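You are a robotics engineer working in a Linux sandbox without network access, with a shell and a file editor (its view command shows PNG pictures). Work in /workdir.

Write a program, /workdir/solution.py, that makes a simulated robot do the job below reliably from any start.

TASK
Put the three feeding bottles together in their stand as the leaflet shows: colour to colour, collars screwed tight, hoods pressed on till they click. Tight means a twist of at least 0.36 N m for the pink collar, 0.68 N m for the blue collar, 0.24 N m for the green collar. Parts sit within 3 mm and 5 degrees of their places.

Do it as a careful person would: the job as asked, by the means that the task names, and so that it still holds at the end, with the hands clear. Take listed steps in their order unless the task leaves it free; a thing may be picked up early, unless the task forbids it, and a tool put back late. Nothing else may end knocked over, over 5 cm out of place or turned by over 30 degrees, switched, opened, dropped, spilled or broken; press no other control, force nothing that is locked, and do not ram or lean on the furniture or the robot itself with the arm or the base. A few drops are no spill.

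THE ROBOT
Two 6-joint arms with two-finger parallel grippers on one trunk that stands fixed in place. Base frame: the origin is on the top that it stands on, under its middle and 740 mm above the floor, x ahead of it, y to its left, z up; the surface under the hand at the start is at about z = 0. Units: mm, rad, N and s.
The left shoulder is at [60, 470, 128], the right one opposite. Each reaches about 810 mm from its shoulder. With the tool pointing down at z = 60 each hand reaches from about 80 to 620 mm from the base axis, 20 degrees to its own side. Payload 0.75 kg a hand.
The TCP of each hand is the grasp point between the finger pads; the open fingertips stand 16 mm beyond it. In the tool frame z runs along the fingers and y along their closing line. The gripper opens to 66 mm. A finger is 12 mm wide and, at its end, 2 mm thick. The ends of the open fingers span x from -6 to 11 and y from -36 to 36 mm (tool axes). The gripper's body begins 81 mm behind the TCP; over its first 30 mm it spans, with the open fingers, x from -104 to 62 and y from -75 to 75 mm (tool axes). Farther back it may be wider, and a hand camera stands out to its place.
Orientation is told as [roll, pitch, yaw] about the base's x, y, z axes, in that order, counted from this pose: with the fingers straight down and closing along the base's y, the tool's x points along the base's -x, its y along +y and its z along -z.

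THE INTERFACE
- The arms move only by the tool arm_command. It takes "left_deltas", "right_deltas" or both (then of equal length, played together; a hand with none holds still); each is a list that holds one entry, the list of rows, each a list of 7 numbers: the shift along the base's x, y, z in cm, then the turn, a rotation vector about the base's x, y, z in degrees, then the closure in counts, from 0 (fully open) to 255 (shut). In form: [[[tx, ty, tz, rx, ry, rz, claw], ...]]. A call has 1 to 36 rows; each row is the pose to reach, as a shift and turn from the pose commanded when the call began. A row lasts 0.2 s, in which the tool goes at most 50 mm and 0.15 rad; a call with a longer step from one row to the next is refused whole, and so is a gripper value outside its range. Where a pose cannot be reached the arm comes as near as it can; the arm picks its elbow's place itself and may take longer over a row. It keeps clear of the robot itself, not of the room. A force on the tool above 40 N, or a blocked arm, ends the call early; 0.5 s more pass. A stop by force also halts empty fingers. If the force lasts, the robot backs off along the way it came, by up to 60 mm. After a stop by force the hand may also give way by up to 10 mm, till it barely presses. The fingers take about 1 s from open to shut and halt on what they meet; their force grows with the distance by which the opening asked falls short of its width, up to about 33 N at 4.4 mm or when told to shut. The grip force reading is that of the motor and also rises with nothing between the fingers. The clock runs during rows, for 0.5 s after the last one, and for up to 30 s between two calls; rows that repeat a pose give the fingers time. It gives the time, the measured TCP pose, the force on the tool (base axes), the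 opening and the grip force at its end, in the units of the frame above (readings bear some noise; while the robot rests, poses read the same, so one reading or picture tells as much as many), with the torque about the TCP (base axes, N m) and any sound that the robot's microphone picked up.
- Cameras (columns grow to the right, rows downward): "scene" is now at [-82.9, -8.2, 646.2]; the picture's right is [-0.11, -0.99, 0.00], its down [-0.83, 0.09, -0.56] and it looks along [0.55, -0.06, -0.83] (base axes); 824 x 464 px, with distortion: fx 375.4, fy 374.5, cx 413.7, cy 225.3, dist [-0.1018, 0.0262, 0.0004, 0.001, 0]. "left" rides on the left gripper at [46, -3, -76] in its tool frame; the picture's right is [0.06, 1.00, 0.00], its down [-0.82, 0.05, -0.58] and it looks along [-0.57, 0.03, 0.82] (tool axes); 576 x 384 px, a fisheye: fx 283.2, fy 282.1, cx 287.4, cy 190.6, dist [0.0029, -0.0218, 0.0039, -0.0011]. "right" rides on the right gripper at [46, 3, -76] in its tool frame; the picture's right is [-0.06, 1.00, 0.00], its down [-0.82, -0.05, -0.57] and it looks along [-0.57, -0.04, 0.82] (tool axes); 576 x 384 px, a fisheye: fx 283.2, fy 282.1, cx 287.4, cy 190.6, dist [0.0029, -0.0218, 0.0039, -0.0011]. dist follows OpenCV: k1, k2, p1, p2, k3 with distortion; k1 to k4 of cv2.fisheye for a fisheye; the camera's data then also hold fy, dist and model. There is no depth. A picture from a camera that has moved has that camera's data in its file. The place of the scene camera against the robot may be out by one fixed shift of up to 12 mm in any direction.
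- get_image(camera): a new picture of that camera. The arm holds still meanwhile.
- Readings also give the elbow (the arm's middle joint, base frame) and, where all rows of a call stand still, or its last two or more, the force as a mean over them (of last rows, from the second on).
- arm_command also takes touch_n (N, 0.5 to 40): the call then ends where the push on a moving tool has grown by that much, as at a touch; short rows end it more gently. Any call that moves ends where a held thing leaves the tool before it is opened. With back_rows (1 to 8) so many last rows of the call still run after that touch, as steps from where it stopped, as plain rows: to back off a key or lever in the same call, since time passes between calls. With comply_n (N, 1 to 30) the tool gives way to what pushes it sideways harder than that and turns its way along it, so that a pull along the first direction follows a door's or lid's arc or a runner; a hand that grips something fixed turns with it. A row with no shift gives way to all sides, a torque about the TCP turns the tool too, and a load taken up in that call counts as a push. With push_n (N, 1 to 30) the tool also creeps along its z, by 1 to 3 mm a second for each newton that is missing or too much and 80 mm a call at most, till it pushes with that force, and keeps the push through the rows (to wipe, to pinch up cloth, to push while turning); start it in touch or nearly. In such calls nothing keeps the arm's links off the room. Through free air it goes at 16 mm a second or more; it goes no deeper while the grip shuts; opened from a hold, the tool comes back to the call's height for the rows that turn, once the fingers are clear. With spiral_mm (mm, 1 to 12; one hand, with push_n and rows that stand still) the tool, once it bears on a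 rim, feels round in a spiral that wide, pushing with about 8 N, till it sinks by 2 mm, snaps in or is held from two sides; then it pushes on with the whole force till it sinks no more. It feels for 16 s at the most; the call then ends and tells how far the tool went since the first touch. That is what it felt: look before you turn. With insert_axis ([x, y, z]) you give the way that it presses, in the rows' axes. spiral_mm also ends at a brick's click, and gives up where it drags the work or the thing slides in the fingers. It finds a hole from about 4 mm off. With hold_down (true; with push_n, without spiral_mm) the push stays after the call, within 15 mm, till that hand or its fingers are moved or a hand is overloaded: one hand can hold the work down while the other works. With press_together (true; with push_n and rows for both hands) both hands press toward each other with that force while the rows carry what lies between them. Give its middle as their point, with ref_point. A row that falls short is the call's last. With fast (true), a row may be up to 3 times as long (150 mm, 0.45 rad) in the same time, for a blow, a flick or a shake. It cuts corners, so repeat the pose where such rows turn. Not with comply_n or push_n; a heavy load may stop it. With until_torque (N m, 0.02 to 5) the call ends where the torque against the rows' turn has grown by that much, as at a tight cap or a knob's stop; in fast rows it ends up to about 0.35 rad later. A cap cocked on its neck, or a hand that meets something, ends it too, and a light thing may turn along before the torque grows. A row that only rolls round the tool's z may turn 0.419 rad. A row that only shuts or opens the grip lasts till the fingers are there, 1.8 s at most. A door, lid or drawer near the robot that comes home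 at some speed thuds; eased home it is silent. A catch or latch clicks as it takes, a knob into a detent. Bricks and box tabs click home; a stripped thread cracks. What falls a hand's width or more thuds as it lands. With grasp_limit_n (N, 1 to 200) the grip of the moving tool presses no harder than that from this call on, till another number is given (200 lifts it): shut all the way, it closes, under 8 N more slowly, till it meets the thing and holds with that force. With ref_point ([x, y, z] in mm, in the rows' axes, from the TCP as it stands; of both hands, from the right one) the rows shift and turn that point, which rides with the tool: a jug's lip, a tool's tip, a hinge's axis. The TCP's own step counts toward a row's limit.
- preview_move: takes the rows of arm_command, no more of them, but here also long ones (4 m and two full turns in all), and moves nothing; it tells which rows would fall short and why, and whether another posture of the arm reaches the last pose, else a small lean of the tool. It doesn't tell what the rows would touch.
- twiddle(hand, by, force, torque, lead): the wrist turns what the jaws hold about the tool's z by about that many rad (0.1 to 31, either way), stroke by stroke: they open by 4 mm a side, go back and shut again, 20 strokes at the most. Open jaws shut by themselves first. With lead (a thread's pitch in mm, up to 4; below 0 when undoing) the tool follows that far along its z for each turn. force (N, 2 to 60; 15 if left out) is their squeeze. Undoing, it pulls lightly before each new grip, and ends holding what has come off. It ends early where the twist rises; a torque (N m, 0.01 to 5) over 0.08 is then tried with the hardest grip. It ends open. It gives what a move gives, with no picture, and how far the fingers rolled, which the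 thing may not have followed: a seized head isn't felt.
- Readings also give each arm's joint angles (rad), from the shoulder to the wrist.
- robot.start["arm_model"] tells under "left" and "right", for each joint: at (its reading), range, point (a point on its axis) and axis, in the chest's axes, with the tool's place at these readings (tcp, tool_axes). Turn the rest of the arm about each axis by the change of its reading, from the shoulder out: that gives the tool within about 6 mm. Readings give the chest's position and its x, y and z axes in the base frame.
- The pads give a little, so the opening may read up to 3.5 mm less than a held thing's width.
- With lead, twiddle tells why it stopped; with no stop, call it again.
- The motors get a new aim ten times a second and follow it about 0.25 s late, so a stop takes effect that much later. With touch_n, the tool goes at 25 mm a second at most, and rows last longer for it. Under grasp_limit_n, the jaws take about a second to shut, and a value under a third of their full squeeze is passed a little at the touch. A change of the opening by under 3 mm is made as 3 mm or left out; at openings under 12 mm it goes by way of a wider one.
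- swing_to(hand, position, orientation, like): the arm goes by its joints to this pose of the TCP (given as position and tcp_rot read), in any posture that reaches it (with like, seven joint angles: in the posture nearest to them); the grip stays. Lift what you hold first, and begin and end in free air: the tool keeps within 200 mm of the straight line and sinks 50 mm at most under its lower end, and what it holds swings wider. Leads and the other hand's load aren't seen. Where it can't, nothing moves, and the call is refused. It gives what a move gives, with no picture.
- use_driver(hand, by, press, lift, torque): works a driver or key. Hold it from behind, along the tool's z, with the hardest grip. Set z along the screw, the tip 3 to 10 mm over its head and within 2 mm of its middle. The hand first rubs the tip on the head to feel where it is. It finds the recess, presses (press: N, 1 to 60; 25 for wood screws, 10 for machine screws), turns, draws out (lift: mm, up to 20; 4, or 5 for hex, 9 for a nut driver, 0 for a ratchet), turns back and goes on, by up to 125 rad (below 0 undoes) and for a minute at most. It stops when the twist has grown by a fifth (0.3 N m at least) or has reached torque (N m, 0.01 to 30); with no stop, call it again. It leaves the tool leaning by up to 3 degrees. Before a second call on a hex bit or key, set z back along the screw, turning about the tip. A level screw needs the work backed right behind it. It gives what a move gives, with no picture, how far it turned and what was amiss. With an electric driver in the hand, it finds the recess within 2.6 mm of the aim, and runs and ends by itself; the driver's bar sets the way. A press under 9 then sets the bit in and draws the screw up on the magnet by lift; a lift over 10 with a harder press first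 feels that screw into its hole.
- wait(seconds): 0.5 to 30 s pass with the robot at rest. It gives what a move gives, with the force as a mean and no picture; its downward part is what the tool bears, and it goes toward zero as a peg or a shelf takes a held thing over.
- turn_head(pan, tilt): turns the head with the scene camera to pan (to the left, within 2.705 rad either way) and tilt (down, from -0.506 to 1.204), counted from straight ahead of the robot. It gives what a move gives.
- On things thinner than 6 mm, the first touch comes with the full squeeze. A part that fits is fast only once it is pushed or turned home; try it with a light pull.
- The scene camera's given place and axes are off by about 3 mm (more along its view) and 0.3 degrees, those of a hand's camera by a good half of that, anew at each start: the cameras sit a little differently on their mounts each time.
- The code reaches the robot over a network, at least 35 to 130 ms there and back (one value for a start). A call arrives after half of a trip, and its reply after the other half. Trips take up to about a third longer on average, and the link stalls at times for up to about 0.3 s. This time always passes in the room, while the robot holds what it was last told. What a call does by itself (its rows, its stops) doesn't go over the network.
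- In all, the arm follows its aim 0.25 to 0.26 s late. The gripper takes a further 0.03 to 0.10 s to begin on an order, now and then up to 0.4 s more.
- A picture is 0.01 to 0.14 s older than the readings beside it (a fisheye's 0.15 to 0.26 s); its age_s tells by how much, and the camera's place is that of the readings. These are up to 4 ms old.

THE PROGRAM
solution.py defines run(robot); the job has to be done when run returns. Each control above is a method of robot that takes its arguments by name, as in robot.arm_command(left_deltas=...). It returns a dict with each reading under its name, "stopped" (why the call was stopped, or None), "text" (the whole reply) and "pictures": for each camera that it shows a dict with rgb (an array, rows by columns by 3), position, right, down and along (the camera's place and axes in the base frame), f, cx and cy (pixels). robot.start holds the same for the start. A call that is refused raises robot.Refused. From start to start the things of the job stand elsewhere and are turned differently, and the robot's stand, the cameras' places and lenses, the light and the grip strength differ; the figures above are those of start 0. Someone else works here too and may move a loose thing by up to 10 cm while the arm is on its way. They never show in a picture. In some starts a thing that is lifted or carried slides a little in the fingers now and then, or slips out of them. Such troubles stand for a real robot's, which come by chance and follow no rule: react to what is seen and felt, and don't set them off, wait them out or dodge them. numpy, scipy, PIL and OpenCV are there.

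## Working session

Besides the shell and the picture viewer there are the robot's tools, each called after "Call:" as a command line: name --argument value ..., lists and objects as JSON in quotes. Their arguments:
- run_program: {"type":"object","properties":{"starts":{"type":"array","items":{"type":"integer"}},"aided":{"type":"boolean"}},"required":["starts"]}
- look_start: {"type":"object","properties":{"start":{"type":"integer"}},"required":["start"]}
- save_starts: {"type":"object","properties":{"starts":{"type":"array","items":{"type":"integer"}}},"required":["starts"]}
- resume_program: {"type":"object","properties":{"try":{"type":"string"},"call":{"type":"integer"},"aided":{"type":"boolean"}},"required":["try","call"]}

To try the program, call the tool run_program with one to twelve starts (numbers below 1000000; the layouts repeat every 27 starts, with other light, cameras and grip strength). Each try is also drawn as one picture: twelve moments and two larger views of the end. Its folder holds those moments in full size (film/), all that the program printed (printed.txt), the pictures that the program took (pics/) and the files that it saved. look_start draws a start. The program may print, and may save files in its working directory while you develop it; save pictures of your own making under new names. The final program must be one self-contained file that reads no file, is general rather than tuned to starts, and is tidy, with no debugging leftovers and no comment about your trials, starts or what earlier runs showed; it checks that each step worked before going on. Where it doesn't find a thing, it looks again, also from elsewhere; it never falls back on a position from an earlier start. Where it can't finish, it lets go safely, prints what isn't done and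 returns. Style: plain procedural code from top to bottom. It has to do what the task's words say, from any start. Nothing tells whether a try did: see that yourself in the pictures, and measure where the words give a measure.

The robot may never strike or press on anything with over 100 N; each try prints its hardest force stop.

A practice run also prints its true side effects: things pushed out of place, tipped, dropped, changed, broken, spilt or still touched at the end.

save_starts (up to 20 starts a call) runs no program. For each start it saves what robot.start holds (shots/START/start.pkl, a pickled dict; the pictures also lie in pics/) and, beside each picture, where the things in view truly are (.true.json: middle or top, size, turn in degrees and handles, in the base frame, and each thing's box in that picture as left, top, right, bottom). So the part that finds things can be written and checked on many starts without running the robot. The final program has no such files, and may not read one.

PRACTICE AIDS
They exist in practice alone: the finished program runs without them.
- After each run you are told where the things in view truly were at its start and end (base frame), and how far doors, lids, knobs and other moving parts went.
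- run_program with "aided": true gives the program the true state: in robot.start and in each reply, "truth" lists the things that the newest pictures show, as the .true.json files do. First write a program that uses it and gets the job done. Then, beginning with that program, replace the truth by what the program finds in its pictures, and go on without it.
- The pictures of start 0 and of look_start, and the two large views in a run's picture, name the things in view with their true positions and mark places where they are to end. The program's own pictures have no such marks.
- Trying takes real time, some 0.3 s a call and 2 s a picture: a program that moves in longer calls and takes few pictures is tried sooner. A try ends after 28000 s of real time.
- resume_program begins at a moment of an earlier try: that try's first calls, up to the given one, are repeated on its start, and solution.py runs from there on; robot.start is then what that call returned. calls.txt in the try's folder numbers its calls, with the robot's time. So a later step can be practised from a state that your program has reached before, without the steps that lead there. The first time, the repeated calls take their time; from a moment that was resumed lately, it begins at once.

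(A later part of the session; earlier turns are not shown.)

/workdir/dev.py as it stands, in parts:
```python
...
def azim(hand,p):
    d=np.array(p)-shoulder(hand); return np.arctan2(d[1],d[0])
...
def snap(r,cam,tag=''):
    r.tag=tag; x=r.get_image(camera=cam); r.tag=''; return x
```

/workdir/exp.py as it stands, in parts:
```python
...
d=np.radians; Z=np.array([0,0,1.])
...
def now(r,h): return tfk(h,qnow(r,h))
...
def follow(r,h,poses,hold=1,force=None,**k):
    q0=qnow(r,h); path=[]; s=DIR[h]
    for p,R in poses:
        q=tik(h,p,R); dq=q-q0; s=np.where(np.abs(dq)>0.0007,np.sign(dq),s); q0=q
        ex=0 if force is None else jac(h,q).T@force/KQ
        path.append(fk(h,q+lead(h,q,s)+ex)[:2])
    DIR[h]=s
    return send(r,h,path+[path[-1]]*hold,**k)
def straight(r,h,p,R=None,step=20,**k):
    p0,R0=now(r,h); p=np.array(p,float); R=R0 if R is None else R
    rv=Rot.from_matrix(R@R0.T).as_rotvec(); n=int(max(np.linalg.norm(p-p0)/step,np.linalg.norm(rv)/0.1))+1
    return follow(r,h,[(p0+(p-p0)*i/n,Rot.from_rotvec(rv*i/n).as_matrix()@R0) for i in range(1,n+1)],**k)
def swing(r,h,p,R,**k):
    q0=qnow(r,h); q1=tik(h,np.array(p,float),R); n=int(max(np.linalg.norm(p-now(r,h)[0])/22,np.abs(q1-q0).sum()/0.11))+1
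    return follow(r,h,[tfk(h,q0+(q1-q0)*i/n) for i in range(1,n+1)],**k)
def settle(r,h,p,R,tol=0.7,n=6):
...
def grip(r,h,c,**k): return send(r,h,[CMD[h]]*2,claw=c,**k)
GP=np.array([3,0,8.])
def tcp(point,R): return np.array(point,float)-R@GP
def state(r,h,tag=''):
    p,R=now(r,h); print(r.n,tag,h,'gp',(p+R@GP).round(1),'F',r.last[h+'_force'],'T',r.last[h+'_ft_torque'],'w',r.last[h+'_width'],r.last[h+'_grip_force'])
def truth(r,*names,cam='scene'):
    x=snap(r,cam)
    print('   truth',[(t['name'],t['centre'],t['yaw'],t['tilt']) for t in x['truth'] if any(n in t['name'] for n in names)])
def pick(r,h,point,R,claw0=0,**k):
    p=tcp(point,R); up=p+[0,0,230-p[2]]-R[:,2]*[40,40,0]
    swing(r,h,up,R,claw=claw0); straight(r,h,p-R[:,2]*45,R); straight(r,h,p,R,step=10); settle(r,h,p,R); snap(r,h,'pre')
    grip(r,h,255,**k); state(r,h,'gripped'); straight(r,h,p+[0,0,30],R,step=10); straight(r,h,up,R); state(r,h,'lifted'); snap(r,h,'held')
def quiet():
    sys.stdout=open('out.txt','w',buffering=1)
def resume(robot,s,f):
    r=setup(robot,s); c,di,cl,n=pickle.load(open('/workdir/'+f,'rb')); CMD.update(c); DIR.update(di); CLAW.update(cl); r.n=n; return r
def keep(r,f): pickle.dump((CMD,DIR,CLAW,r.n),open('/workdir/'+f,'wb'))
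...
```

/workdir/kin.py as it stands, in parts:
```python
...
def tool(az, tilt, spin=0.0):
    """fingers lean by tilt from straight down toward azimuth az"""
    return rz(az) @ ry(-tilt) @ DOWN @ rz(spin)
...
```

```bash
cd /workdir; cat kin.py dev.py exp.py solution.py
```

```text
import numpy as np
from scipy.spatial.transform import Rotation as Rot
DOWN = np.diag([-1.0, 1.0, -1.0])
SIDE = {'left': 1.0, 'right': -1.0}
UPPER, BEND, FORE, HAND = 305.85, 0.19596, 300.0, 199.8
def rx(a): c,s=np.cos(a),np.sin(a); return np.array([[1,0,0],[0,c,-s],[0,s,c]])
def ry(a): c,s=np.cos(a),np.sin(a); return np.array([[c,0,s],[0,1,0],[-s,0,c]])
def rz(a): c,s=np.cos(a),np.sin(a); return np.array([[c,-s,0],[s,c,0],[0,0,1]])
def shoulder(hand): return np.array([60.0, 470.0*SIDE[hand], 128.0])
def fk(hand, q):
    """q: six joints; returns tcp, R, elbow, wrist"""
    s = -SIDE[hand]
    A = rz(s*q[0])
    e = shoulder(hand) + A @ ry(q[1]+BEND) @ [0,0,UPPER]
    B = A @ ry(q[1]+q[2])
    w = e + B @ [0,0,FORE]
    R = B @ rz(s*q[3]) @ ry(q[4]) @ rz(s*q[5])
    return w + R[:,2]*HAND, R, e, w
def ik(hand, p, R, flip=False):
    s = -SIDE[hand]
    w = p - R[:,2]*HAND - shoulder(hand)
    d = np.linalg.norm(w)
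    if d > UPPER+FORE-0.5: return None
    a = np.arctan2(w[1], w[0])
    el = np.arctan2(np.hypot(w[0], w[1]), w[2])
    u = el - np.arccos((UPPER**2+d*d-FORE**2)/(2*UPPER*d))
    f = el + np.arccos((FORE**2+d*d-UPPER**2)/(2*FORE*d))
    M = (rz(a) @ ry(f)).T @ R
    b = np.arccos(np.clip(M[2,2],-1,1))
    r1, r2 = np.arctan2(M[1,2], M[0,2]), np.arctan2(M[2,1], -M[2,0])
    if flip:
        b = -b; r1 -= np.pi*np.sign(r1); r2 -= np.pi*np.sign(r2)
    return np.array([s*a, u-BEND, f-u+BEND, s*r1, b, s*r2])
def pose(rd, hand):
    return np.array(rd[hand+'_position'],float), Rot.from_euler('xyz', rd[hand+'_tcp_rot']).as_matrix() @ DOWN
def joints(rd, hand):
    return np.delete(np.array(rd[hand+'_joint angles'],float), 2)
def tool(az, tilt, spin=0.0):
    """fingers lean by tilt from straight down toward azimuth az"""
    return rz(az) @ ry(-tilt) @ DOWN @ rz(spin)
def jac(hand,q):
    s=-SIDE[hand]; p,R,e,w=fk(hand,q); A=rz(s*q[0]); B=A@ry(q[1]+q[2]); C=B@rz(s*q[3])
    ax=np.array([[0,0,s],A[:,1],A[:,1],s*B[:,2],C[:,1],s*R[:,2]]); o=np.array([shoulder(hand)]*2+[e,w,w,w])
    return np.vstack([np.cross(ax,p-o).T,ax.T])
import numpy as np, pickle, atexit
from kin import *
np.set_printoptions(precision=3,suppress=True,linewidth=200)
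class Rec:
    def __init__(s, robot):
        s.r=robot; s.start=robot.start; s.Refused=robot.Refused; s.n=0; s.f=open('log.pkl','wb'); s.last=robot.start; s.tag=''
        pickle.dump(('start',{},robot.start,''),s.f)
    def __getattr__(s,name):
        def f(**k):
            s.n+=1
            r=getattr(s.r,name)(**k)
            pickle.dump((name,k,r,s.tag),s.f); s.f.flush()
            if 'left_position' in r: s.last=r
            return r
        return f
def load(d):
    out=[]
    with open(d+'/log.pkl','rb') as f:
        while True:
            try: out.append(pickle.load(f))
            except EOFError: return out
CMD={}; CLAW={'left':0,'right':0}
def init(robot):
    r=Rec(robot)
    for h in SIDE: CMD[h]=pose(r.start,h)
    return r
def rows_to(hand, path, claw):
    p0,R0=CMD[hand]
    return [[float(v) for v in list((p-p0)/10)+list(Rot.from_matrix(R@R0.T).as_rotvec(degrees=True))]+[claw] for p,R in path]
def send(r,hand,path,claw=None,**k):
    if claw is not None: CLAW[hand]=claw
    for i in range(0,len(path),36):
        part=path[i:i+36]
        rd=r.arm_command(**{hand+'_deltas':[rows_to(hand,part,CLAW[hand])]},**k)
        CMD[hand]=part[-1]
        extra=[l for l in rd['text'].split('\n') if not l.startswith(('left_','right_','chest','head','clock')) and 'joints allow' not in l]
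        if extra or rd['stopped']: print('   !',r.n,rd['stopped'],extra)
        if rd['stopped']:
            CMD[hand]=pose(rd,hand); break
    return rd
def line(r,hand,p,R=None,step=25,hold=0,**k):
    p0,R0=CMD[hand]; p=np.array(p,float)
    if R is None: R=R0
    rv=Rot.from_matrix(R@R0.T).as_rotvec()
    n=int(max(np.linalg.norm(p-p0)/step,np.linalg.norm(rv)/0.13))+1
    path=[(p0+(p-p0)*i/n,Rot.from_rotvec(rv*i/n).as_matrix()@R0) for i in range(1,n+1)]
    return send(r,hand,path+[path[-1]]*hold,**k)
def jmove(r,hand,p,R,hold=0,**k):
    q0=ik(hand,*CMD[hand]); q1=ik(hand,np.array(p,float),R)
    if q1 is None: print('unreachable',hand,p); return None
    n=2
    while True:
        path=[fk(hand,q0+(q1-q0)*i/n)[:2] for i in range(n+1)]
        if all(np.linalg.norm(a[0]-b[0])<35 and Rot.from_matrix(a[1]@b[1].T).magnitude()<0.14 for a,b in zip(path,path[1:])): break
        n+=1
    return send(r,hand,path[1:]+[path[-1]]*hold,**k)
def azim(hand,p):
    d=np.array(p)-shoulder(hand); return np.arctan2(d[1],d[0])
def mintilt(hand,p,spin=0):
    for t in np.radians(np.arange(0,95,2)):
        q=ik(hand,np.array(p,float),tool(azim(hand,p),t,spin))
        if q is not None and q[2]>0.45 and q[4]<2.0: return t
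def report(r,hand,tag=''):
    p,R=pose(r.last,hand)
    print(r.n,tag,hand,'p',p,'err',p-CMD[hand][0],'roterr',Rot.from_matrix(R@CMD[hand][1].T).as_rotvec(degrees=True).round(1),'F',r.last[hand+'_force'],'T',r.last[hand+'_ft_torque'],'w',r.last[hand+'_width'],r.last[hand+'_grip_force'])
def snap(r,cam,tag=''):
    r.tag=tag; x=r.get_image(camera=cam); r.tag=''; return x
from dev import *
d=np.radians; Z=np.array([0,0,1.])
CAL={}; DIR={h:np.zeros(6) for h in SIDE}
KQ=np.array([43,265,227,10.5,37,10.4])
def setup(robot,s):
    r=init(robot); C=pickle.load(open('/workdir/calib.pkl','rb'))
    for h in SIDE: CAL[h]=C[s,h][0]
    return r
def tfk(h,q):
    X=CAL[h]; p,R,_,_=fk(h,q+d(X[0])); B=Rot.from_rotvec(X[2,3:],degrees=True).as_matrix()
    return B@(p-shoulder(h))+shoulder(h)+X[2,:3],B@R
def tik(h,p,R):
    X=CAL[h]; B=Rot.from_rotvec(X[2,3:],degrees=True).as_matrix()
    q=ik(h,B.T@(p-shoulder(h)-X[2,:3])+shoulder(h),B.T@R)
    return None if q is None else q-d(X[0])
def qnow(r,h): return ik(h,*pose(r.last,h))
def now(r,h): return tfk(h,qnow(r,h))
def lead(h,q,s):
    p,R,e,w=fk(h,q); reach=np.linalg.norm(((w+p)/2-shoulder(h))[:2])
    b=-(reach-100)/520*0.022
    return np.array([0,b,-0.012,0,-0.002,0])+s*np.array([.0045,-0.65*b,.006,.004,.004,.005])
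def follow(r,h,poses,hold=1,force=None,**k):
    q0=qnow(r,h); path=[]; s=DIR[h]
    for p,R in poses:
        q=tik(h,p,R); dq=q-q0; s=np.where(np.abs(dq)>0.0007,np.sign(dq),s); q0=q
        ex=0 if force is None else jac(h,q).T@force/KQ
        path.append(fk(h,q+lead(h,q,s)+ex)[:2])
    DIR[h]=s
    return send(r,h,path+[path[-1]]*hold,**k)
def straight(r,h,p,R=None,step=20,**k):
    p0,R0=now(r,h); p=np.array(p,float); R=R0 if R is None else R
    rv=Rot.from_matrix(R@R0.T).as_rotvec(); n=int(max(np.linalg.norm(p-p0)/step,np.linalg.norm(rv)/0.1))+1
    return follow(r,h,[(p0+(p-p0)*i/n,Rot.from_rotvec(rv*i/n).as_matrix()@R0) for i in range(1,n+1)],**k)
def swing(r,h,p,R,**k):
    q0=qnow(r,h); q1=tik(h,np.array(p,float),R); n=int(max(np.linalg.norm(p-now(r,h)[0])/22,np.abs(q1-q0).sum()/0.11))+1
    return follow(r,h,[tfk(h,q0+(q1-q0)*i/n) for i in range(1,n+1)],**k)
def settle(r,h,p,R,tol=0.7,n=6):
    qd=tik(h,np.array(p,float),R); log=[]
    for i in range(n+1):
        q=qnow(r,h); e=p-now(r,h)[0]; log.append(round(float(np.linalg.norm(e)),1))
        if np.linalg.norm(e)<tol or i==n: break
        dq=qd-q; dq=np.where(np.abs(dq)>np.array([.0006,.0006,.001,.004,.002,.006]),dq,0)
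        s=np.where(dq!=0,np.sign(dq),DIR[h]); qc=ik(h,*CMD[h])+0.8*dq+0.7*(lead(h,q,s)-lead(h,q,DIR[h])); DIR[h]=s
        send(r,h,[fk(h,qc)[:2]]*2)
    print('   settle',log)
def grip(r,h,c,**k): return send(r,h,[CMD[h]]*2,claw=c,**k)
GP=np.array([3,0,8.])
def tcp(point,R): return np.array(point,float)-R@GP
def state(r,h,tag=''):
    p,R=now(r,h); print(r.n,tag,h,'gp',(p+R@GP).round(1),'F',r.last[h+'_force'],'T',r.last[h+'_ft_torque'],'w',r.last[h+'_width'],r.last[h+'_grip_force'])
def truth(r,*names,cam='scene'):
    x=snap(r,cam)
    print('   truth',[(t['name'],t['centre'],t['yaw'],t['tilt']) for t in x['truth'] if any(n in t['name'] for n in names)])
def pick(r,h,point,R,claw0=0,**k):
    p=tcp(point,R); up=p+[0,0,230-p[2]]-R[:,2]*[40,40,0]
    swing(r,h,up,R,claw=claw0); straight(r,h,p-R[:,2]*45,R); straight(r,h,p,R,step=10); settle(r,h,p,R); snap(r,h,'pre')
    grip(r,h,255,**k); state(r,h,'gripped'); straight(r,h,p+[0,0,30],R,step=10); straight(r,h,up,R); state(r,h,'lifted'); snap(r,h,'held')
def quiet():
    sys.stdout=open('out.txt','w',buffering=1)
def resume(robot,s,f):
    r=setup(robot,s); c,di,cl,n=pickle.load(open('/workdir/'+f,'rb')); CMD.update(c); DIR.update(di); CLAW.update(cl); r.n=n; return r
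def keep(r,f): pickle.dump((CMD,DIR,CLAW,r.n),open('/workdir/'+f,'wb'))
import sys
import sys; sys.path.insert(0,'/workdir')
from exp import *
def run(robot):
    quiet()
    r=resume(robot,12,'st1.pkl')
    h='left'; c=np.array([467.3,-20.3,145.5]); az=azim(h,c)
    g='right'; G=np.array([467.3,-20.3,72]); Rg=tool(d(38),d(78))
    straight(r,h,tcp(c,now(r,h)[1]))
    swing(r,g,tcp(G,Rg)-Rg[:,2]*90+[0,0,190],Rg,claw=0); straight(r,g,tcp(G,Rg)-Rg[:,2]*70,Rg); settle(r,g,tcp(G,Rg)-Rg[:,2]*70,Rg,tol=1.5,n=2)
    straight(r,g,tcp(G,Rg),Rg,step=10); settle(r,g,tcp(G,Rg),Rg,tol=1.2,n=3); grip(r,g,255); state(r,g,'hold'); snap(r,g); snap(r,'scene')
    def at(a,dz=0):
        R=tool(az+d(a),d(30)); return tcp(c+[0,0,dz],R),R
    a0=0; done=False
    for k in range(14):
        for a in np.arange(a0-17.5,-36,-17.5):
            follow(r,h,[at(x) for x in np.linspace(a+17.5,a,5)[1:]],force=np.array([0,0,-4,0,0,0.])*1e-3)
            print(r.n,a,'z %.1f'%(now(r,h)[0]+now(r,h)[1]@GP)[2],'Fz',r.last['left_force'][2],'Tz',r.last['left_ft_torque'][2],r.last['right_ft_torque'][2],end=' | ')
            if r.last['left_ft_torque'][2]>0.3: done=True; break
        x=snap(r,h); print('\n     ',[(t['centre'][2],t['yaw'],t['tilt']) for t in x['truth'] if t['name'] in('blue collar','blue feeding bottle')])
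        if done: break
        c[2]=[t['centre'][2] for t in x['truth'] if t['name']=='blue collar'][0]-1
        grip(r,h,0); follow(r,h,[at(x) for x in np.linspace(-35,35,13)[1:]]); a0=35
        grip(r,h,255)
    print(a,c); keep(r,'st2.pkl'); snap(r,'scene')
```

```bash
cd /workdir; cat camlib.py vis.py cal.py mkcal.py exp1.py show.py; cat layouts.txt | head -50; ls runs runs/011_start12; tail -5 runs/011_start12/calls.txt
```

```text
import numpy as np, cv2
def cam_of(p):
    R=np.array([p['right'],p['down'],p['along']],float).T
    u,_,vt=np.linalg.svd(R)
    return dict(p=np.array(p['position'],float),R=u@vt,f=np.array([p['f'],p['fy']]),c=np.array([p['cx'],p['cy']]),k=np.array(p['dist'],float),fish=p['model']=='fisheye')
def project(cam,P):
    X=(np.asarray(P,float)-cam['p'])@cam['R']
    k=cam['k']
    if cam['fish']:
        r=np.hypot(X[...,0],X[...,1])+1e-9
        t=np.arctan2(r,X[...,2]); t2=np.minimum(t,1.5)**2
        xy=X[...,:2]*(t*(1+t2*(k[0]+t2*(k[1]+t2*(k[2]+t2*k[3]))))/r)[...,None]
    else:
        z=np.maximum(X[...,2],1e-3); x=X[...,0]/z; y=X[...,1]/z; r2=x*x+y*y
        g=1+r2*(k[0]+r2*(k[1]+r2*k[4]))
        xy=np.stack([x*g+2*k[2]*x*y+k[3]*(r2+2*x*x),y*g+k[2]*(r2+2*y*y)+2*k[3]*x*y],-1)
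    return xy*cam['f']+cam['c']
def rays(cam,uv):
    xy=(np.asarray(uv,float)-cam['c'])/cam['f']; k=cam['k']
    if cam['fish']:
        r=np.linalg.norm(xy,axis=-1)+1e-12; t=r.copy()
        for _ in range(8):
            t2=t*t; t=np.minimum(r/(1+t2*(k[0]+t2*(k[1]+t2*(k[2]+t2*k[3])))),1.6)
        d=np.concatenate([xy*(np.sin(t)/r)[...,None],np.cos(t)[...,None]],-1)
    else:
        x,y=xy[...,0],xy[...,1]
        for _ in range(10):
            r2=x*x+y*y; g=1+r2*(k[0]+r2*(k[1]+r2*k[4]))
            x,y=(xy[...,0]-2*k[2]*x*y-k[3]*(r2+2*x*x))/g,(xy[...,1]-k[2]*(r2+2*y*y)-2*k[3]*x*y)/g
        d=np.stack([x,y,np.ones_like(x)],-1); d/=np.linalg.norm(d,axis=-1,keepdims=True)
    return d@cam['R'].T
import numpy as np, cv2
from scipy.spatial.transform import Rotation as Rot
from camlib import *
PROFILE = {
 'collar': [(22,0),(27.3,0),(27.5,16),(24,16),(23.7,22.7),(15.7,23),(15.7,17),(22,17)],
 'hood': [(0,0),(26.8,0),(27,27.5),(20.2,46),(12.5,48.5),(0,48.5)],
 'teat': [(0,0),(14,0),(17,4),(17,6),(20,6),(20.2,9),(14.6,9),(14.6,21.3),(12.2,27),(7.9,31),(5.2,33.3),(5.6,40),(4.7,44),(2.4,46),(0,46)],
 'ring': [(28,10),(32,10),(32.1,32),(28,32)],
 'band': [(27.1,77),(27.1,94)],
}
def unit(v): return v/np.linalg.norm(v,axis=-1,keepdims=True)
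def frame(axis):
    x=unit(np.cross([0,1.,0] if abs(axis[1])<0.9 else [1.,0,0],axis))
    return np.array([x,np.cross(axis,x),axis]).T
SOLID={}
def inside(kind,P):
    if kind not in SOLID:
        g=np.zeros((600,160),np.uint8)
        pr=PROFILE[kind] if kind!='band' else [(0,PROFILE[kind][0][1])]+PROFILE[kind]+[(0,PROFILE[kind][1][1])]
        cv2.fillPoly(g,[np.round((np.array(pr)+[0,2])*4).astype(np.int32)],1)
        SOLID[kind]=cv2.erode(g,np.ones((3,3),np.uint8)).astype(bool)
    r=np.minimum(np.hypot(P[...,0],P[...,1])*4+.5,159).astype(int)
    z=np.clip((P[...,2]+2)*4+.5,0,599).astype(int)
    return SOLID[kind][z,r]
def outline(kind,eye,step=2.5,prof=None):
    """Points, tangents and outward directions of the part's outline, in its own frame."""
    V=np.array(prof if prof is not None else PROFILE[kind],float); closed=kind!='band'
    D=np.roll(V,-1,0)-V
    N=unit(np.stack([D[:,1],-D[:,0]],1))
    rho,phi=np.hypot(eye[0],eye[1]),np.arctan2(eye[1],eye[0])
    pts,tan,out=[],[],[]
    for i,(r,z) in enumerate(V):
        if r>0:
            a=phi+np.linspace(0,2*np.pi,max(8,int(2*np.pi*r/step)),endpoint=False)
            u=np.stack([np.cos(a),np.sin(a),0*a],1)
            face=lambda n:n[0]*(u@eye-r)+n[1]*(eye[2]-z)>0
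            if closed:
                keep=(face(N[i-1])!=face(N[i]))&(D[i-1,0]*D[i,1]-D[i-1,1]*D[i,0]>0); n=N[i-1]+N[i]
            else:
                keep=(u@eye-r)>0.12*rho; n=np.array([0,2*i-1.])
            u=u[keep]
            pts.append(u*r+[0,0,z]); tan.append(np.stack([-u[:,1],u[:,0],u[:,2]],1)); out.append(u*n[0]+[0,0,n[1]])
        if (closed or i==0) and N[i,0]>0.05:
            c=(r*N[i,0]-N[i,1]*(eye[2]-z))/(N[i,0]*rho+1e-9)
            if abs(c)<1:
                m=max(1,int(np.linalg.norm(D[i])/step)); t=(np.arange(m)+.5)/m
                for a in (phi+np.arccos(c),phi-np.arccos(c)):
                    u=np.array([np.cos(a),np.sin(a),0]); d=u*D[i,0]+[0,0,D[i,1]]
                    pts.append(u*r+[0,0,z]+t[:,None]*d); tan.append(np.tile(unit(d),(m,1))); out.append(np.tile(u*N[i,0]+[0,0,N[i,1]],(m,1)))
    pts,tan,out=map(np.concatenate,(pts,tan,out))
    if closed:
        s=np.arange(1.0,70,1.5); s=np.concatenate([s,-s])
        keep=~inside(kind,(pts+0.3*unit(out))[:,None]+unit(eye-pts)[:,None]*s[:,None]).any(1)
        pts,tan,out=pts[keep],tan[keep],out[keep]
    return pts,tan,out
def colour_maps(rgb):
    I=cv2.GaussianBlur(rgb.astype(np.float32),(0,0),0.7)
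    R,G,B=I[...,0],I[...,1],I[...,2]
    top=I.max(2)+25
    ramp=lambda x,a,b:np.clip((x-a)/(b-a),0,1)
    return dict(rgb=I,
      pink=ramp((R-G)/top,0.08,0.22)*ramp((B-G)/top,-0.04,0.03),
      green=ramp((G-np.maximum(R,B))/top,0.04,0.2),
      blue=ramp((B-R)/top,0.2,0.42)*ramp((B-G)/top,0.02,0.08),
      latex=ramp((G-B)/top,0.06,0.17)*ramp((R-G)/top,-0.03,0.02)*ramp((R-G)/top,0.3,0.2))
def sample(im,uv):
    uv=np.asarray(uv,np.float32); flat=uv.reshape(-1,uv.shape[-2],2)
    return cv2.remap(im,flat[...,0],flat[...,1],cv2.INTER_LINEAR,borderMode=cv2.BORDER_REPLICATE).reshape(uv.shape[:-1]+im.shape[2:])
def seen_outline(cam,th,others=(),prof=None):
    F=frame(th['axis']); eye=(cam['p']-th['pos'])@F
    step=np.clip(2.0*np.linalg.norm(eye)/cam['f'][0],1.5,4)
    pts,tan,out=outline(th['kind'],eye,step,prof)
    P=pts@F.T+th['pos']
    u=project(cam,P); t=unit(project(cam,P+0.1*tan@F.T)-u+1e-9)
    n=np.stack([t[:,1],-t[:,0]],1)
    n*=np.sign(np.sum(n*(project(cam,P+0.1*out@F.T)-u),1))[:,None]
    h,w=cam['free'].shape
    keep=(u[:,0]>2)&(u[:,0]<w-3)&(u[:,1]>2)&(u[:,1]<h-3)
    keep[keep]=cam['free'][np.round(u[keep,1]).astype(int),np.round(u[keep,0]).astype(int)]
    d=unit(cam['p']-P)
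    for o in others:
        if o is th or not keep.any(): continue
        G=frame(o['axis']); mid=o['pos']+o['axis']*np.mean(np.array(PROFILE[o['kind']])[:,1])
        s=np.sum((mid-P)*d,1); near=np.linalg.norm(P+s[:,None]*d-mid,axis=1)<45
        if not near.any(): continue
        s=s[:,None]+np.arange(-42,42,2.0)
        hit=inside(o['kind'],(P[:,None]+s[...,None]*d[:,None]-o['pos'])@G)
        keep&=~(hit&((s>1)|(o['colour']==th['colour']))).any(1)
    return pts[keep],u[keep],n[keep]
def find_edges(cam,colour,u,n,reach):
    t=np.arange(-reach-2.5,reach+2.6,0.5)
    uv=u[:,None]+t[:,None]*n[:,None]
    I=sample(cam['maps']['rgb'],uv); m=sample(cam['maps'][colour],uv)
    g=np.linalg.norm(I[:,2:]-I[:,:-2],axis=2)[:,3:-3]
    drop=np.clip(m[:,:-8]-m[:,8:],0,1); t=t[4:-4]
    peak=(g[:,1:-1]>=g[:,:-2])&(g[:,1:-1]>g[:,2:])
    score=peak*(drop*np.minimum(g,30)**0.5*np.exp(-0.5*(t/reach)**2))[:,1:-1]
    j=score.argmax(1)+1; i=np.arange(len(u))
    a,b,c=g[i,j-1],g[i,j],g[i,j+1]
    off=t[j]+0.25*(a-c)/np.minimum(a-2*b+c,-1e-6)
    w=drop[i,j]*np.minimum(b/12,1)*(score.max(1)>0)
    return np.where(w>0.15,off,0),np.where(w>0.15,np.minimum(w*1.5,1),0)
def best_shift(cam,colour,u,n,reach):
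    m=cv2.GaussianBlur(cam['maps'][colour],(0,0),1.2)
    a=np.arange(-reach,reach+1,2.0); S=np.stack(np.meshgrid(a,a),-1).reshape(-1,1,2)
    sc=(sample(m,u-2*n+S)-sample(m,u+2*n+S)).mean(1)
    j=(sc*np.exp(-0.3*(S[:,0]**2).sum(1)/reach**2)).argmax()
    return S[j,0],sc[j]
def draw(cam,things,im,scale=1,col=(255,255,0)):
    for th in things:
        _,u,n=seen_outline(cam,th,things)
        for x in u: cv2.circle(im,tuple(np.round(((x+.5)*scale-.5)*16).astype(int)),8,col,-1,cv2.LINE_AA,4)
    return im
import json
from show import *
from vis import *
from kin import *
from scipy.optimize import least_squares
np.set_printoptions(precision=2,suppress=True,linewidth=200)
SP=85
Z=np.array([0,0,1.])
def truth_things(T,flat_only=True):
    out=[]
    for t in T:
        n=t['name']
        if 'size' not in t: continue
        c=np.array(t['centre'],float)
        if t.get('tilt') and flat_only: continue
        z0=t['foot_top_z'][0]; base=np.array([c[0],c[1],z0])
        if n=='bottle stand':
            d=np.array([np.cos(np.radians(t['yaw'])),np.sin(np.radians(t['yaw'])),0])
            for k,col in ((-1,'pink'),(0,'blue'),(1,'green')): out.append(dict(kind='ring',colour=col,pos=base+SP*k*d,axis=Z))
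        elif n=='latex teat': out.append(dict(kind='teat',colour='latex',pos=base,axis=Z))
        elif n.endswith('feeding bottle'): out.append(dict(kind='band',colour=n.split()[0],pos=base,axis=Z))
        elif n.split()[1] in('collar','hood'): out.append(dict(kind=n.split()[1],colour=n.split()[0],pos=base,axis=Z))
    return out
def start_truth(s):
    seen={}
    for c in ['scene','left','right']:
        for t in json.load(open(f'shots/{s}/pics/000_{c}.true.json'))['things']: seen.setdefault((t['name'],tuple(t.get('centre',[0]))),t)
    return list(seen.values())
FM=np.ones((384,576),np.uint8)
cv2.fillPoly(FM,[np.array([(0,150),(200,112),(208,150),(135,384),(0,384)]),np.array([(576,160),(380,114),(372,150),(430,384),(576,384)])],0)
yy,xx=np.mgrid[:384,:576]; FM[np.hypot(xx-287,yy-190)>285]=0
def view(p):
    cam=cam_of(p); cam['maps']=colour_maps(p['rgb']); cam['free']=FM.astype(bool) if cam['fish'] else np.ones(p['rgb'].shape[:2],bool); cam['rgb']=p['rgb']
    return cam
def moved(cam,x):
    c=dict(cam); c['p']=cam['p']+x[:3]; c['R']=Rot.from_rotvec(x[3:6]/200).as_matrix()@cam['R']; return c
def pnp(cam0,things,reach=36,x=None):
    if x is None:
        obs=[]
        for th in things:
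            pts,u,n=seen_outline(cam0,th,things)
            if len(u)<15: continue
            s,sc=best_shift(cam0,th['colour'],u,n,reach)
            P=pts.mean(0)@frame(th['axis']).T+th['pos']
            if sc>0.35: obs.append((P,project(cam0,P)+s))
        if len(obs)<1: return None
        P=np.array([o[0] for o in obs]); U=np.array([o[1] for o in obs])
        x=np.zeros(6)
        for fs in (8,3): x=least_squares(lambda x:np.concatenate([((project(moved(cam0,x),P)-U)).ravel(),x/10]),x,loss='cauchy',f_scale=fs).x
    for reach in (7,5,3,2,2):
        cam=moved(cam0,x); P=[];U=[];N=[];W=[];cnt=0
        for th in things:
            pts,u,n=seen_outline(cam,th,things)
            if len(u)<10: continue
            off,w=find_edges(cam,th['colour'],u,n,reach); cnt+=w.sum()>10
            P.append(pts@frame(th['axis']).T+th['pos']); U.append(u+off[:,None]*n); N.append(n); W.append(w)
        if not P: return None
        P,U,N,W=map(np.concatenate,(P,U,N,W))
        f=lambda x:np.concatenate([W*np.sum((project(moved(cam0,x),P)-U)*N,1),x/30])
        r=least_squares(f,x,loss='cauchy',f_scale=reach/4); x=r.x
    return x,cnt,np.sqrt(np.median(r.fun[:-6][W>0.5]**2)),np.linalg.inv(r.jac.T@r.jac)
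from cal import *
import pickle
D=pickle.load(open('cal.pkl','rb')); OUT={}
for (s,h),V in D.items():
    for v in V:
        P,R=pose(v['rd'],h); v['q']=ik(h,P,R)
        v['cp']=R.T@(v['p0']-P); v['cR']=R.T@v['R0']; v['L']=np.linalg.cholesky(np.linalg.inv(v['C']*4+np.eye(6)*0.3**2)).T
    cp=np.mean([v['cp'] for v in V],0); cR=Rot.from_matrix([v['cR'] for v in V]).mean().as_matrix()
    sig=np.array([1,1,1,3,2,4, 1.5,1.5,1.5,.15,.15,.15, 3,3,2,.5,.5,.5])
    def res(x):
        X=x.reshape(3,6); out=[]
        for v in V:
            p,R,_,_=fk(h,v['q']+np.radians(X[0]))
            c=p+R@(cp+X[1,:3]); Rc=R@Rot.from_rotvec(X[1,3:],degrees=True).as_matrix()@cR
            B=Rot.from_rotvec(X[2,3:],degrees=True).as_matrix(); c=B@(c-shoulder(h))+shoulder(h)+X[2,:3]; Rc=B@Rc
            out.append(v['L']@np.concatenate([v['p']-c,Rot.from_matrix(v['R']@Rc.T).as_rotvec()*200]))
        return np.concatenate(out+[x/sig*0.5])
    r=least_squares(res,np.zeros(18)); OUT[s,h]=(r.x.reshape(3,6),cp,cR); print(s,h,round(r.cost),r.x.reshape(3,6).round(1).tolist(),(cp+r.x[6:9]).round(1))
pickle.dump(OUT,open('calib.pkl','wb'))
import sys; sys.path.insert(0,'/workdir')
from exp import *
def run(robot):
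    r=setup(robot,12)
    for h in SIDE:
        P=np.array([330,400.*SIDE[h],280]); r.swing_to(hand=h,position=list(P),orientation=[0,0,0]); CMD[h]=(P,DOWN)
    h='right'; ring=np.array([467,-20,18.])
    B=np.array([459,-322,8+88.]); R=tool(azim(h,B),d(22))
    pick(r,h,B,R)
    R=tool(azim(h,ring),d(22)); straight(r,h,now(r,h)[0]+[0,0,25])
    swing(r,h,tcp(ring+[0,0,88+130],R)-R[:,2]*[60,60,0],R)
    straight(r,h,tcp(ring+[0,0,88+28],R),R); settle(r,h,tcp(ring+[0,0,88+28],R),R); truth(r,'blue feed',cam=h)
    for z in (22,16,10,4,0,-3):
        straight(r,h,tcp(ring+[0,0,88+z],R),R,step=3); state(r,h,'down %d'%z)
    truth(r,'blue feed','stand',cam=h)
    grip(r,h,0); straight(r,h,now(r,h)[0]-R[:,2]*70,R); truth(r,'blue feed','stand',cam=h)
    T=np.array([353,-148,8+20.]); R=tool(azim(h,T)-d(25),d(22))
    pick(r,h,T,R,claw0=60,grasp_limit_n=12)
    R=tool(azim(h,ring),d(22)); top=ring+[0,0,125]
    swing(r,h,tcp(top+[0,0,70],R)-R[:,2]*[60,60,0],R)
    straight(r,h,tcp(top+[0,0,28],R),R); settle(r,h,tcp(top+[0,0,28],R),R); truth(r,'teat',cam=h)
    for z in (21,17,14,11):
        straight(r,h,tcp(top+[0,0,z],R),R,step=3); state(r,h,'down %d'%z)
    truth(r,'blue feed','teat',cam=h)
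    grip(r,h,60,grasp_limit_n=200); straight(r,h,now(r,h)[0]-R[:,2]*70,R); truth(r,'blue feed','teat',cam=h)
    swing(r,h,np.array([330,-400,280.]),DOWN)
    h='left'
    C=np.array([638,298,8+10.5]); R=tool(azim(h,C),d(30))
    pick(r,h,C,R)
    R=tool(azim(h,ring),d(30))
    swing(r,h,tcp(top+[0,0,75],R)-R[:,2]*[100,100,0],R)
    straight(r,h,tcp(top+[0,0,55],R),R); settle(r,h,tcp(top+[0,0,55],R),R); truth(r,'blue collar',cam=h)
    straight(r,h,tcp(top+[0,0,25],R),R,step=5); settle(r,h,tcp(top+[0,0,25],R),R); truth(r,'blue collar',cam=h)
    for z in (18,12,8,4,0,-3):
        straight(r,h,tcp(top+[0,0,z],R),R,step=3); state(r,h,'down %d'%z)
    truth(r,'blue feed','teat','blue collar','stand',cam=h)
    pickle.dump((CMD,DIR,CLAW,r.n),open('/workdir/st1.pkl','wb'))
import sys,cv2,numpy as np
from dev import load
def sheet(ims,cols,name='v/a.png',scale=1.0):
    h=max(i.shape[0] for i in ims); w=max(i.shape[1] for i in ims)
    ims=[np.pad(i,((0,h-i.shape[0]),(0,w-i.shape[1]),(0,0))) for i in ims]
    while len(ims)%cols: ims.append(ims[0]*0)
    im=np.vstack([np.hstack(ims[i:i+cols]) for i in range(0,len(ims),cols)])
    if scale!=1: im=cv2.resize(im,None,fx=scale,fy=scale,interpolation=cv2.INTER_AREA if scale<1 else cv2.INTER_CUBIC)
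    cv2.imwrite(name,im[:,:,::-1])
def pics(d,tag=None,cam=None):
    out=[]
    for i,(n,k,r,t) in enumerate(load(d)):
        if n=='get_image' and (tag is None or t.startswith(tag)) and (cam is None or k['camera']==cam):
            out.append((i,k['camera'],r['pictures'][k['camera']],r,t))
    return out
def label(im,s):
    im=np.ascontiguousarray(im).copy(); cv2.putText(im,s,(4,16),0,0.5,(255,255,0),1,cv2.LINE_AA); return im
--- start 0
  blue collar              [629, 285, 20] yaw 0.0 tilt 0 [56.0, 56.0, 23.0]
  blue feeding bottle      [378, -466, 27] yaw 174.0 tilt 90 [54.0, 54.0, 125.0]
  blue hood                [492, 346, 29] yaw 138.0 tilt 12 [54.0, 54.0, 48.0]
  bottle leaflet           [198, -30, 133] yaw 93.0 tilt 0 [420.0, 193.0, 265.0]
  bottle mat               [502, -20, 4] yaw 90.0 tilt 0 [700.0, 300.0, 8.0]
  bottle stand             [467, -20, 24] yaw 90.0 tilt 0 [260.0, 90.0, 32.0]
  green collar             [359, -78, 20] yaw 104.0 tilt 0 [56.0, 56.0, 23.0]
  green feeding bottle     [442, -228, 71] yaw -77.0 tilt 0 [54.0, 54.0, 125.0]
  green hood               [373, 184, 32] yaw 49.0 tilt 0 [54.0, 54.0, 48.0]
  latex teat               [522, -268, 31] yaw 8.0 tilt 0 [41.0, 41.0, 46.0]
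  latex teat               [665, -15, 27] yaw 117.0 tilt 27 [41.0, 41.0, 46.0]
  latex teat               [666, -169, 27] yaw -10.0 tilt 23 [41.0, 41.0, 46.0]
  orange t-shirt           [313, 508, 32] yaw None tilt None None
  pink collar              [461, 182, 20] yaw -168.0 tilt 0 [56.0, 56.0, 23.0]
  pink feeding bottle      [398, 300, 71] yaw 147.0 tilt 0 [54.0, 54.0, 125.0]
  pink hood                [613, -355, 32] yaw 48.0 tilt 0 [54.0, 54.0, 48.0]
--- start 1
  blue collar              [590, 234, 20] yaw -14.0 tilt 0 [56.0, 56.0, 23.0]
  blue feeding bottle      [407, -334, 71] yaw 141.0 tilt 0 [54.0, 54.0, 125.0]
  blue hood                [499, 294, 32] yaw 37.0 tilt 0 [54.0, 54.0, 48.0]
  bottle leaflet           [195, -86, 133] yaw 95.0 tilt 0 [420.0, 193.0, 265.0]
  bottle mat               [510, -25, 4] yaw 91.0 tilt 0 [700.0, 300.0, 8.0]
  bottle stand             [475, -26, 24] yaw 91.0 tilt 0 [260.0, 90.0, 32.0]
  green collar             [659, -62, 20] yaw -101.0 tilt 0 [56.0, 56.0, 23.0]
  green feeding bottle     [457, -214, 71] yaw -133.0 tilt 0 [54.0, 54.0, 125.0]
  green hood               [434, 154, 32] yaw -75.0 tilt 0 [54.0, 54.0, 48.0]
  latex teat               [388, -49, 31] yaw -163.0 tilt 0 [41.0, 41.0, 46.0]
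  latex teat               [614, -263, 31] yaw 91.0 tilt 0 [41.0, 41.0, 46.0]
  latex teat               [621, -200, 31] yaw -45.0 tilt 0 [41.0, 41.0, 46.0]
  pink collar              [623, 65, 20] yaw -42.0 tilt 0 [56.0, 56.0, 23.0]
  pink feeding bottle      [414, 263, 71] yaw 91.0 tilt 0 [54.0, 54.0, 125.0]
  pink hood                [565, -389, 30] yaw -21.0 tilt 12 [54.0, 54.0, 48.0]
--- start 2
  blue collar              [623, 316, 20] yaw 52.0 tilt 0 
  blue feeding bottle      [519, -469, 27] yaw -1.0 tilt 90 
  blue hood                [509, 297, 32] yaw 128.0 tilt 0 
  bottle leaflet           [201, 72, 133] yaw 92.0 tilt 0 
  bottle mat               [502, -20, 4] yaw 90.0 tilt 0 
  bottle stand             [467, -20, 24] yaw 90.0 tilt 0 
  green collar             [559, -208, 20] yaw -82.0 tilt 0 
  green feeding bottle     [468, -196, 71] yaw -4.0 tilt 0 
  green hood               [452, 198, 32] yaw 97.0 tilt 0 
  latex teat               [339, -292, 27] yaw -146.0 tilt 29 
  latex teat               [356, 87, 31] yaw 85.0 tilt 0 
  latex teat               [666, -71, 27] yaw 53.0 tilt 24 
  orange t-shirt           [313, 508, 32] yaw None tilt None None
  pink collar              [365, -5, 20] yaw 76.0 tilt 0 
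  pink feeding bottle      [410, 426, 27] yaw -7.0 tilt 90 
  pink hood                [515, -286, 32] yaw 93.0 tilt 0 
runs:
003_start0
004_start12
005_start21
006_start12
006_start20
006_start39
007_start12
008_start20
009_start12
010_start12
011_start12

runs/011_start12:
calls.txt
film
film.png
log.pkl
out.txt
pics
printed.txt
solution.py
184 288.9 s arm_command
185 290.3 s arm_command
186 292.0 s arm_command
187 292.1 s get_image
188 292.3 s get_image
```

View /workdir/start0/pics/000_scene.png

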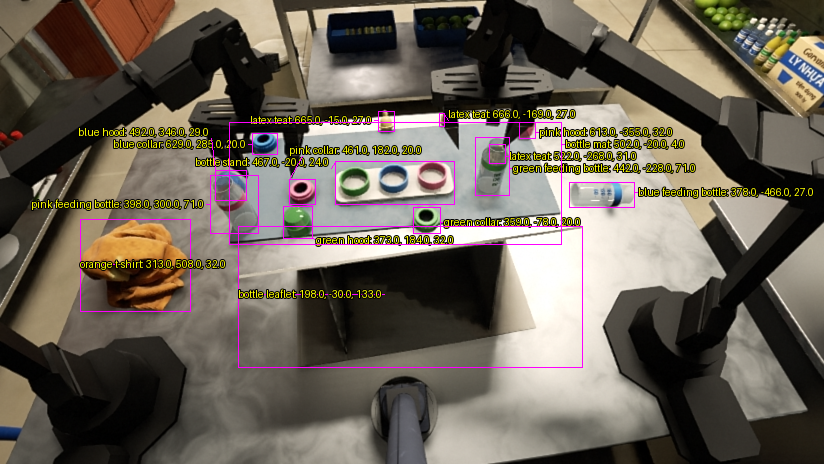

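```bash
cd /workdir; cat > solution.py <<'E'
import sys; sys.path.insert(0,'/workdir')
from exp import *
def run(robot):
    quiet()
    r=resume(robot,12,'st2.pkl')
    h='left'; g='right'; c=np.array([471,-18.5,140.]); az=azim(h,[467.3,-20.3,140])
    def at(a,dz=0):
        R=tool(az+d(a),d(30)); return tcp(c+[0,0,dz],R),R
    def rep(a):
        x=snap(r,h); p,R=now(r,h); pg,Rg=now(r,g)
        print(r.n,a,'az %.1f'%(np.degrees(np.arctan2(-R[0,1],R[1,1])-az)),'gp',(p+R@GP).round(1),'F',r.last['left_force'],'T',r.last['left_ft_torque'],'w',r.last['left_width'],'| gp',(pg+Rg@GP).round(1),r.last['right_force'],r.last['right_ft_torque'])
        print('      ',[(t['centre'],t['yaw'],t['tilt']) for t in x['truth'] if t['name'] in('blue collar','blue feeding bottle','bottle stand')])
    rep(17.5)
    for a in np.arange(12.5,-50,-5):
        follow(r,h,[at(x) for x in np.linspace(a+5,a,3)[1:]]); rep(a)
    grip(r,h,0); rep('open'); grip(r,g,0); rep('open2'); snap(r,'scene')
E
cat last.sh
```

```text
cat $(ls -d /workdir/runs/* | tail -1)/out.txt | sed 's/  */ /g; s/\.0\b//g; s/feeding //g; s/latex //g; s/'"'"'//g' | cut -c1-${1:-260}
```

Call:
resume_program --try "011_start12" --call 188 --aided true

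```text
start 12: the program crashed; ended at 309 s after 25 calls; force stops 0; side effects: fb bottle blue is still touched; fb collar blue is still touched; picture: runs/012_start12/film.png
truly, at the start (base frame, mm): bottle stand middle [467.0, -20.0, 24.0], turned 90.0 degrees; pink feeding bottle middle [412.0, 270.0, 71.0], turned 90.0 degrees; latex teat middle [602.0, -260.0, 31.0], turned 90.0 degrees; blue feeding bottle middle [459.0, -322.0, 71.0], turned -14.0 degrees; latex teat middle [353.0, -148.0, 31.0], turned -114.0 degrees; green feeding bottle middle [425.0, -233.0, 71.0], turned 117.0 degrees; latex teat middle [545.0, 208.0, 31.0], turned 37.0 degrees; pink collar middle [622.0, 21.0, 20.0], turned -108.0 degrees; pink hood middle [559.0, -327.0, 32.0], turned -10.0 degrees; blue collar middle [638.0, 298.0, 20.0], turned 123.0 degrees; blue hood middle [490.0, 288.0, 32.0], turned 69.0 degrees; green collar middle [633.0, -84.0, 20.0], turned 28.0 degrees; green hood middle [360.0, 109.0, 32.0], turned 77.0 degrees; bottle leaflet middle [203.0, 2.0, 133.0], turned 91.0 degrees; bottle mat middle [502.0, -20.0, 4.0], turned 90.0 degrees; orange t-shirt middle [313.0, 508.0, 32.0], its own corners (two of the hem, then the upper outer ends) [[317.0, 429.0, 1.0], [309.0, 501.0, 1.0], [411.0, 557.0, 1.0], [236.0, 453.0, 1.0]], the middle of its top edge [336.0, 592.0, 5.0], 20% lying open
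truly, at the end (base frame, mm): bottle stand middle [461.0, -29.0, 24.0], turned 89.0 degrees; pink feeding bottle middle [412.0, 270.0, 71.0], turned 90.0 degrees; latex teat middle [602.0, -260.0, 31.0], turned 90.0 degrees; blue feeding bottle middle [462.0, -29.0, 83.0], turned -32.0 degrees; latex teat middle [463.0, -28.0, 162.0], turned -148.0 degrees; green feeding bottle middle [425.0, -233.0, 71.0], turned 117.0 degrees; latex teat middle [545.0, 208.0, 31.0], turned 37.0 degrees; pink collar middle [622.0, 21.0, 20.0], turned -108.0 degrees; pink hood middle [559.0, -327.0, 32.0], turned -10.0 degrees; blue collar middle [463.0, -29.0, 144.0], turned 9.0 degrees; blue hood middle [490.0, 288.0, 32.0], turned 69.0 degrees; green collar middle [633.0, -84.0, 20.0], turned 28.0 degrees; green hood middle [360.0, 109.0, 32.0], turned 77.0 degrees; bottle mat middle [502.0, -20.0, 4.0], turned 90.0 degrees; bottle leaflet middle [200.0, 2.0, 133.0], turned 90.0 degrees
Traceback (most recent call last):
  File "solution.py", line 15, in run
    follow(r,h,[at(x) for x in np.linspace(a+5,a,3)[1:]]); rep(a)
    ~~~~~~^^^^^^^^^^^^^^^^^^^^^^^^^^^^^^^^^^^^^^^^^^^^^^^
  File "/workdir/exp.py", line 25, in follow
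    q=tik(h,p,R); dq=q-q0; s=np.where(np.abs(dq)>0.0007,np.sign(dq),s); q0=q
                     ~^~~
TypeError: unsupported operand type(s) for -: 'NoneType' and 'float'
```

```bash
cd /workdir; sh last.sh
```

```text
188 17.5 az 18.8 gp [471.3 -16.6 139.1] F [4.9, -6.9, 2.7] T [0.05, -0.18, 0.31] w 54.3 | gp [470.5 -19.6 70.8] [-1.5, -0.4, 0.8] [0.05, -0.01, -0.22]
 [([471, -18, 24], 90, 0), ([472, -18, 81], 10, 1), ([473, -17, 141], 53, 1)]
190 12.5 az 13.9 gp [471.9 -17. 139.1] F [5.3, -8.1, 3.3] T [0.21, 0.17, 0.87] w 54.3 | gp [470.9 -19.9 70.8] [-0.9, 2.2, 0.5] [0.01, 0.05, -0.69]
 [([471, -18, 24], 90, 0), ([473, -18, 81], 7, 1), ([474, -18, 141], 49, 1)]
192 7.5 az 10.1 gp [474.1 -17.3 139.8] F [3.8, -6.6, 1.3] T [-0.14, 0.09, 1.49] w 54.3 | gp [471. -20.2 71.3] [-0.3, 2.9, -0.9] [0.14, -0.15, -1.3]
 [([471, -18, 24], 90, 0), ([473, -19, 81], 6, 2), ([475, -18, 142], 47, 2)]
194 2.5 az 4.9 gp [474.1 -17. 139.9] F [0.8, -3.4, -1.7] T [-0.22, 0.04, 1.24] w 54.3 | gp [471.1 -20.1 71.3] [-1.4, 1.8, 0.7] [0.01, -0.14, -1.15]
 [([471, -18, 24], 90, 0), ([473, -19, 81], 5, 2), ([475, -18, 142], 47, 2)]
196 -2.5 az -0.5 gp [473.5 -15.7 139.3] F [-6.3, 5, 0] T [0.05, 0.03, 1.18] w 54 | gp [471.2 -20.2 71.4] [-0.1, 2.6, -0.1] [0.17, 0, -1.04]
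 [([471, -18, 24], 90, 0), ([473, -19, 81], 5, 2), ([476, -18, 142], 46, 2)]
198 -7.5 az -5 gp [474.6 -16. 139.6] F [-5.1, 4.5, -0.1] T [-0.12, 0.13, 1.39] w 53.8 | gp [471.4 -20.2 71.5] [-0.4, 2.5, 0] [0.12, -0.12, -1.28]
 [([471, -18, 24], 90, 0), ([474, -19, 82], 5, 3), ([476, -18, 142], 45, 3)]
200 -12.5 az -10.4 gp [473.2 -17.6 140. ] F [-0.9, -1.5, 2.4] T [0.12, 0.23, 1.25] w 53.5 | gp [471.8 -20.6 71.3] [0.5, 2.2, -1.5] [0.07, -0.1, -1.21]
 [([470, -19, 24], 90, 0), ([472, -20, 82], 0, 2), ([475, -20, 142], 40, 2)]
202 -17.5 az -15.9 gp [471.7 -19.5 140. ] F [-6.1, 4.4, -0.5] T [-0.25, -0.14, 1.04] w 53.5 | gp [472.2 -21. 71.3] [0.4, 2.8, 0.2] [0.18, -0.03, -0.96]
 [([469, -21, 24], 89, 0), ([471, -22, 82], -6, 2), ([473, -21, 142], 35, 2)]
204 -22.5 az -21.7 gp [469.3 -21. 140.1] F [-6.8, 4.2, -0.2] T [-0.2, -0.13, 0.71] w 53.5 | gp [472. -20.6 71.4] [1, 1.9, -0.6] [0.19, -0.03, -0.66]
 [([467, -23, 24], 89, 0), ([468, -24, 82], -11, 2), ([470, -23, 142], 29, 2)]
206 -27.5 az -26.6 gp [467.7 -22.8 140.2] F [-7.8, 5.2, 0.2] T [-0.24, -0.05, 0.87] w 53.5 | gp [472.2 -20.8 71.4] [1, 2.7, 0.1] [0.23, -0.07, -0.78]
 [([466, -24, 24], 89, 0), ([467, -25, 82], -16, 2), ([469, -25, 142], 24, 2)]
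208 -32.5 az -32.2 gp [465.8 -23.9 140.3] F [-8.9, 6.1, -0.8] T [-0.24, -0.14, 0.67] w 53.5 | gp [472.3 -20.5 71.7] [1.5, 3.9, 1] [0.06, 0.27, -0.61]
 [([464, -25, 24], 89, 0), ([465, -26, 82], -22, 2), ([466, -26, 143], 19, 2)]
210 -37.5 az -37.1 gp [465.3 -25.3 141.1] F [-10, 4.2, -0.4] T [-0.3, -0.08, 0.94] w 53.5 | gp [473. -20.9 72.6] [1.9, 4.7, 0] [0.14, 0.13, -0.93]
 [([462, -27, 24], 89, 0), ([463, -28, 83], -27, 2), ([465, -28, 143], 14, 2)]
212 -42.5 az -42.4 gp [463.4 -26.8 141.8] F [-6.9, 1.9, -0.1] T [-0.24, -0.12, 0.82] w 53.5 | gp [473.1 -20.8 72.9] [2.4, 4.2, 0.2] [0.04, 0, -0.71]
 [([461, -29, 24], 89, 0), ([462, -29, 83], -32, 2), ([463, -29, 144], 9, 2)]
```

```bash
cd /workdir
cat > solution.py <<'E'
import sys; sys.path.insert(0,'/workdir')
from exp import *
def run(robot):
    quiet()
    r=resume(robot,12,'st2.pkl')
    h='left'; g='right'; c=np.array([471,-18.5,140.]); az=azim(h,[467.3,-20.3,140])
    def at(a,dz=0):
        R=tool(az+d(a),d(30)); return tcp(c+[0,0,dz],R),R
    follow(r,h,[at(x) for x in (15,12.5)]); state(r,h); state(r,g)
    follow(r,h,[at(x) for x in (15,17)]); state(r,h); state(r,g)
    grip(r,h,0); straight(r,h,now(r,h)[0]+[0,0,40]-now(r,h)[1][:,2]*60); grip(r,g,0); straight(r,g,now(r,g)[0]+[0,0,20]-now(r,g)[1][:,2]*45); straight(r,g,now(r,g)[0]+[0,-30,150])
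    swing(r,g,np.array([330,-400,280.]),DOWN)
    x=snap(r,'scene'); top=np.array([t['centre'] for t in x['truth'] if t['name']=='blue collar'][0],float); print(top)
    H=np.array([490,288,8+14.]); R=tool(azim(h,H),d(30))
    pick(r,h,H,R,grasp_limit_n=15)
    R=tool(az,d(30))
    swing(r,h,tcp(top+[0,0,90],R)-R[:,2]*[100,100,0],R); snap(r,h)
    straight(r,h,tcp(top+[0,0,70],R),R); settle(r,h,tcp(top+[0,0,70],R),R); truth(r,'blue hood',cam=h)
    straight(r,h,tcp(top+[0,0,32],R),R,step=5); settle(r,h,tcp(top+[0,0,32],R),R); truth(r,'blue hood',cam=h)
    for z in (28,24,21,18):
        straight(r,h,tcp(top+[0,0,z],R),R,step=3); state(r,h,'down %d'%z); truth(r,'blue hood',cam=h)
    keep(r,'st3.pkl'); print('kept',r.n)
    for f in (4,8,12,16,20,25,30):
        follow(r,h,[(tcp(top+[0,0,18],R),R)],force=np.array([0,0,-f,0,0,0.])*1e-3); state(r,h,'press %d'%f); truth(r,'blue hood','stand',cam=h)
    follow(r,h,[(tcp(top+[0,0,18],R),R)])
    grip(r,h,0); straight(r,h,now(r,h)[0]+[0,0,40]-now(r,h)[1][:,2]*60);  truth(r,'blue','stand',cam=h); snap(r,'scene')
E
```

```text
(no output)
```

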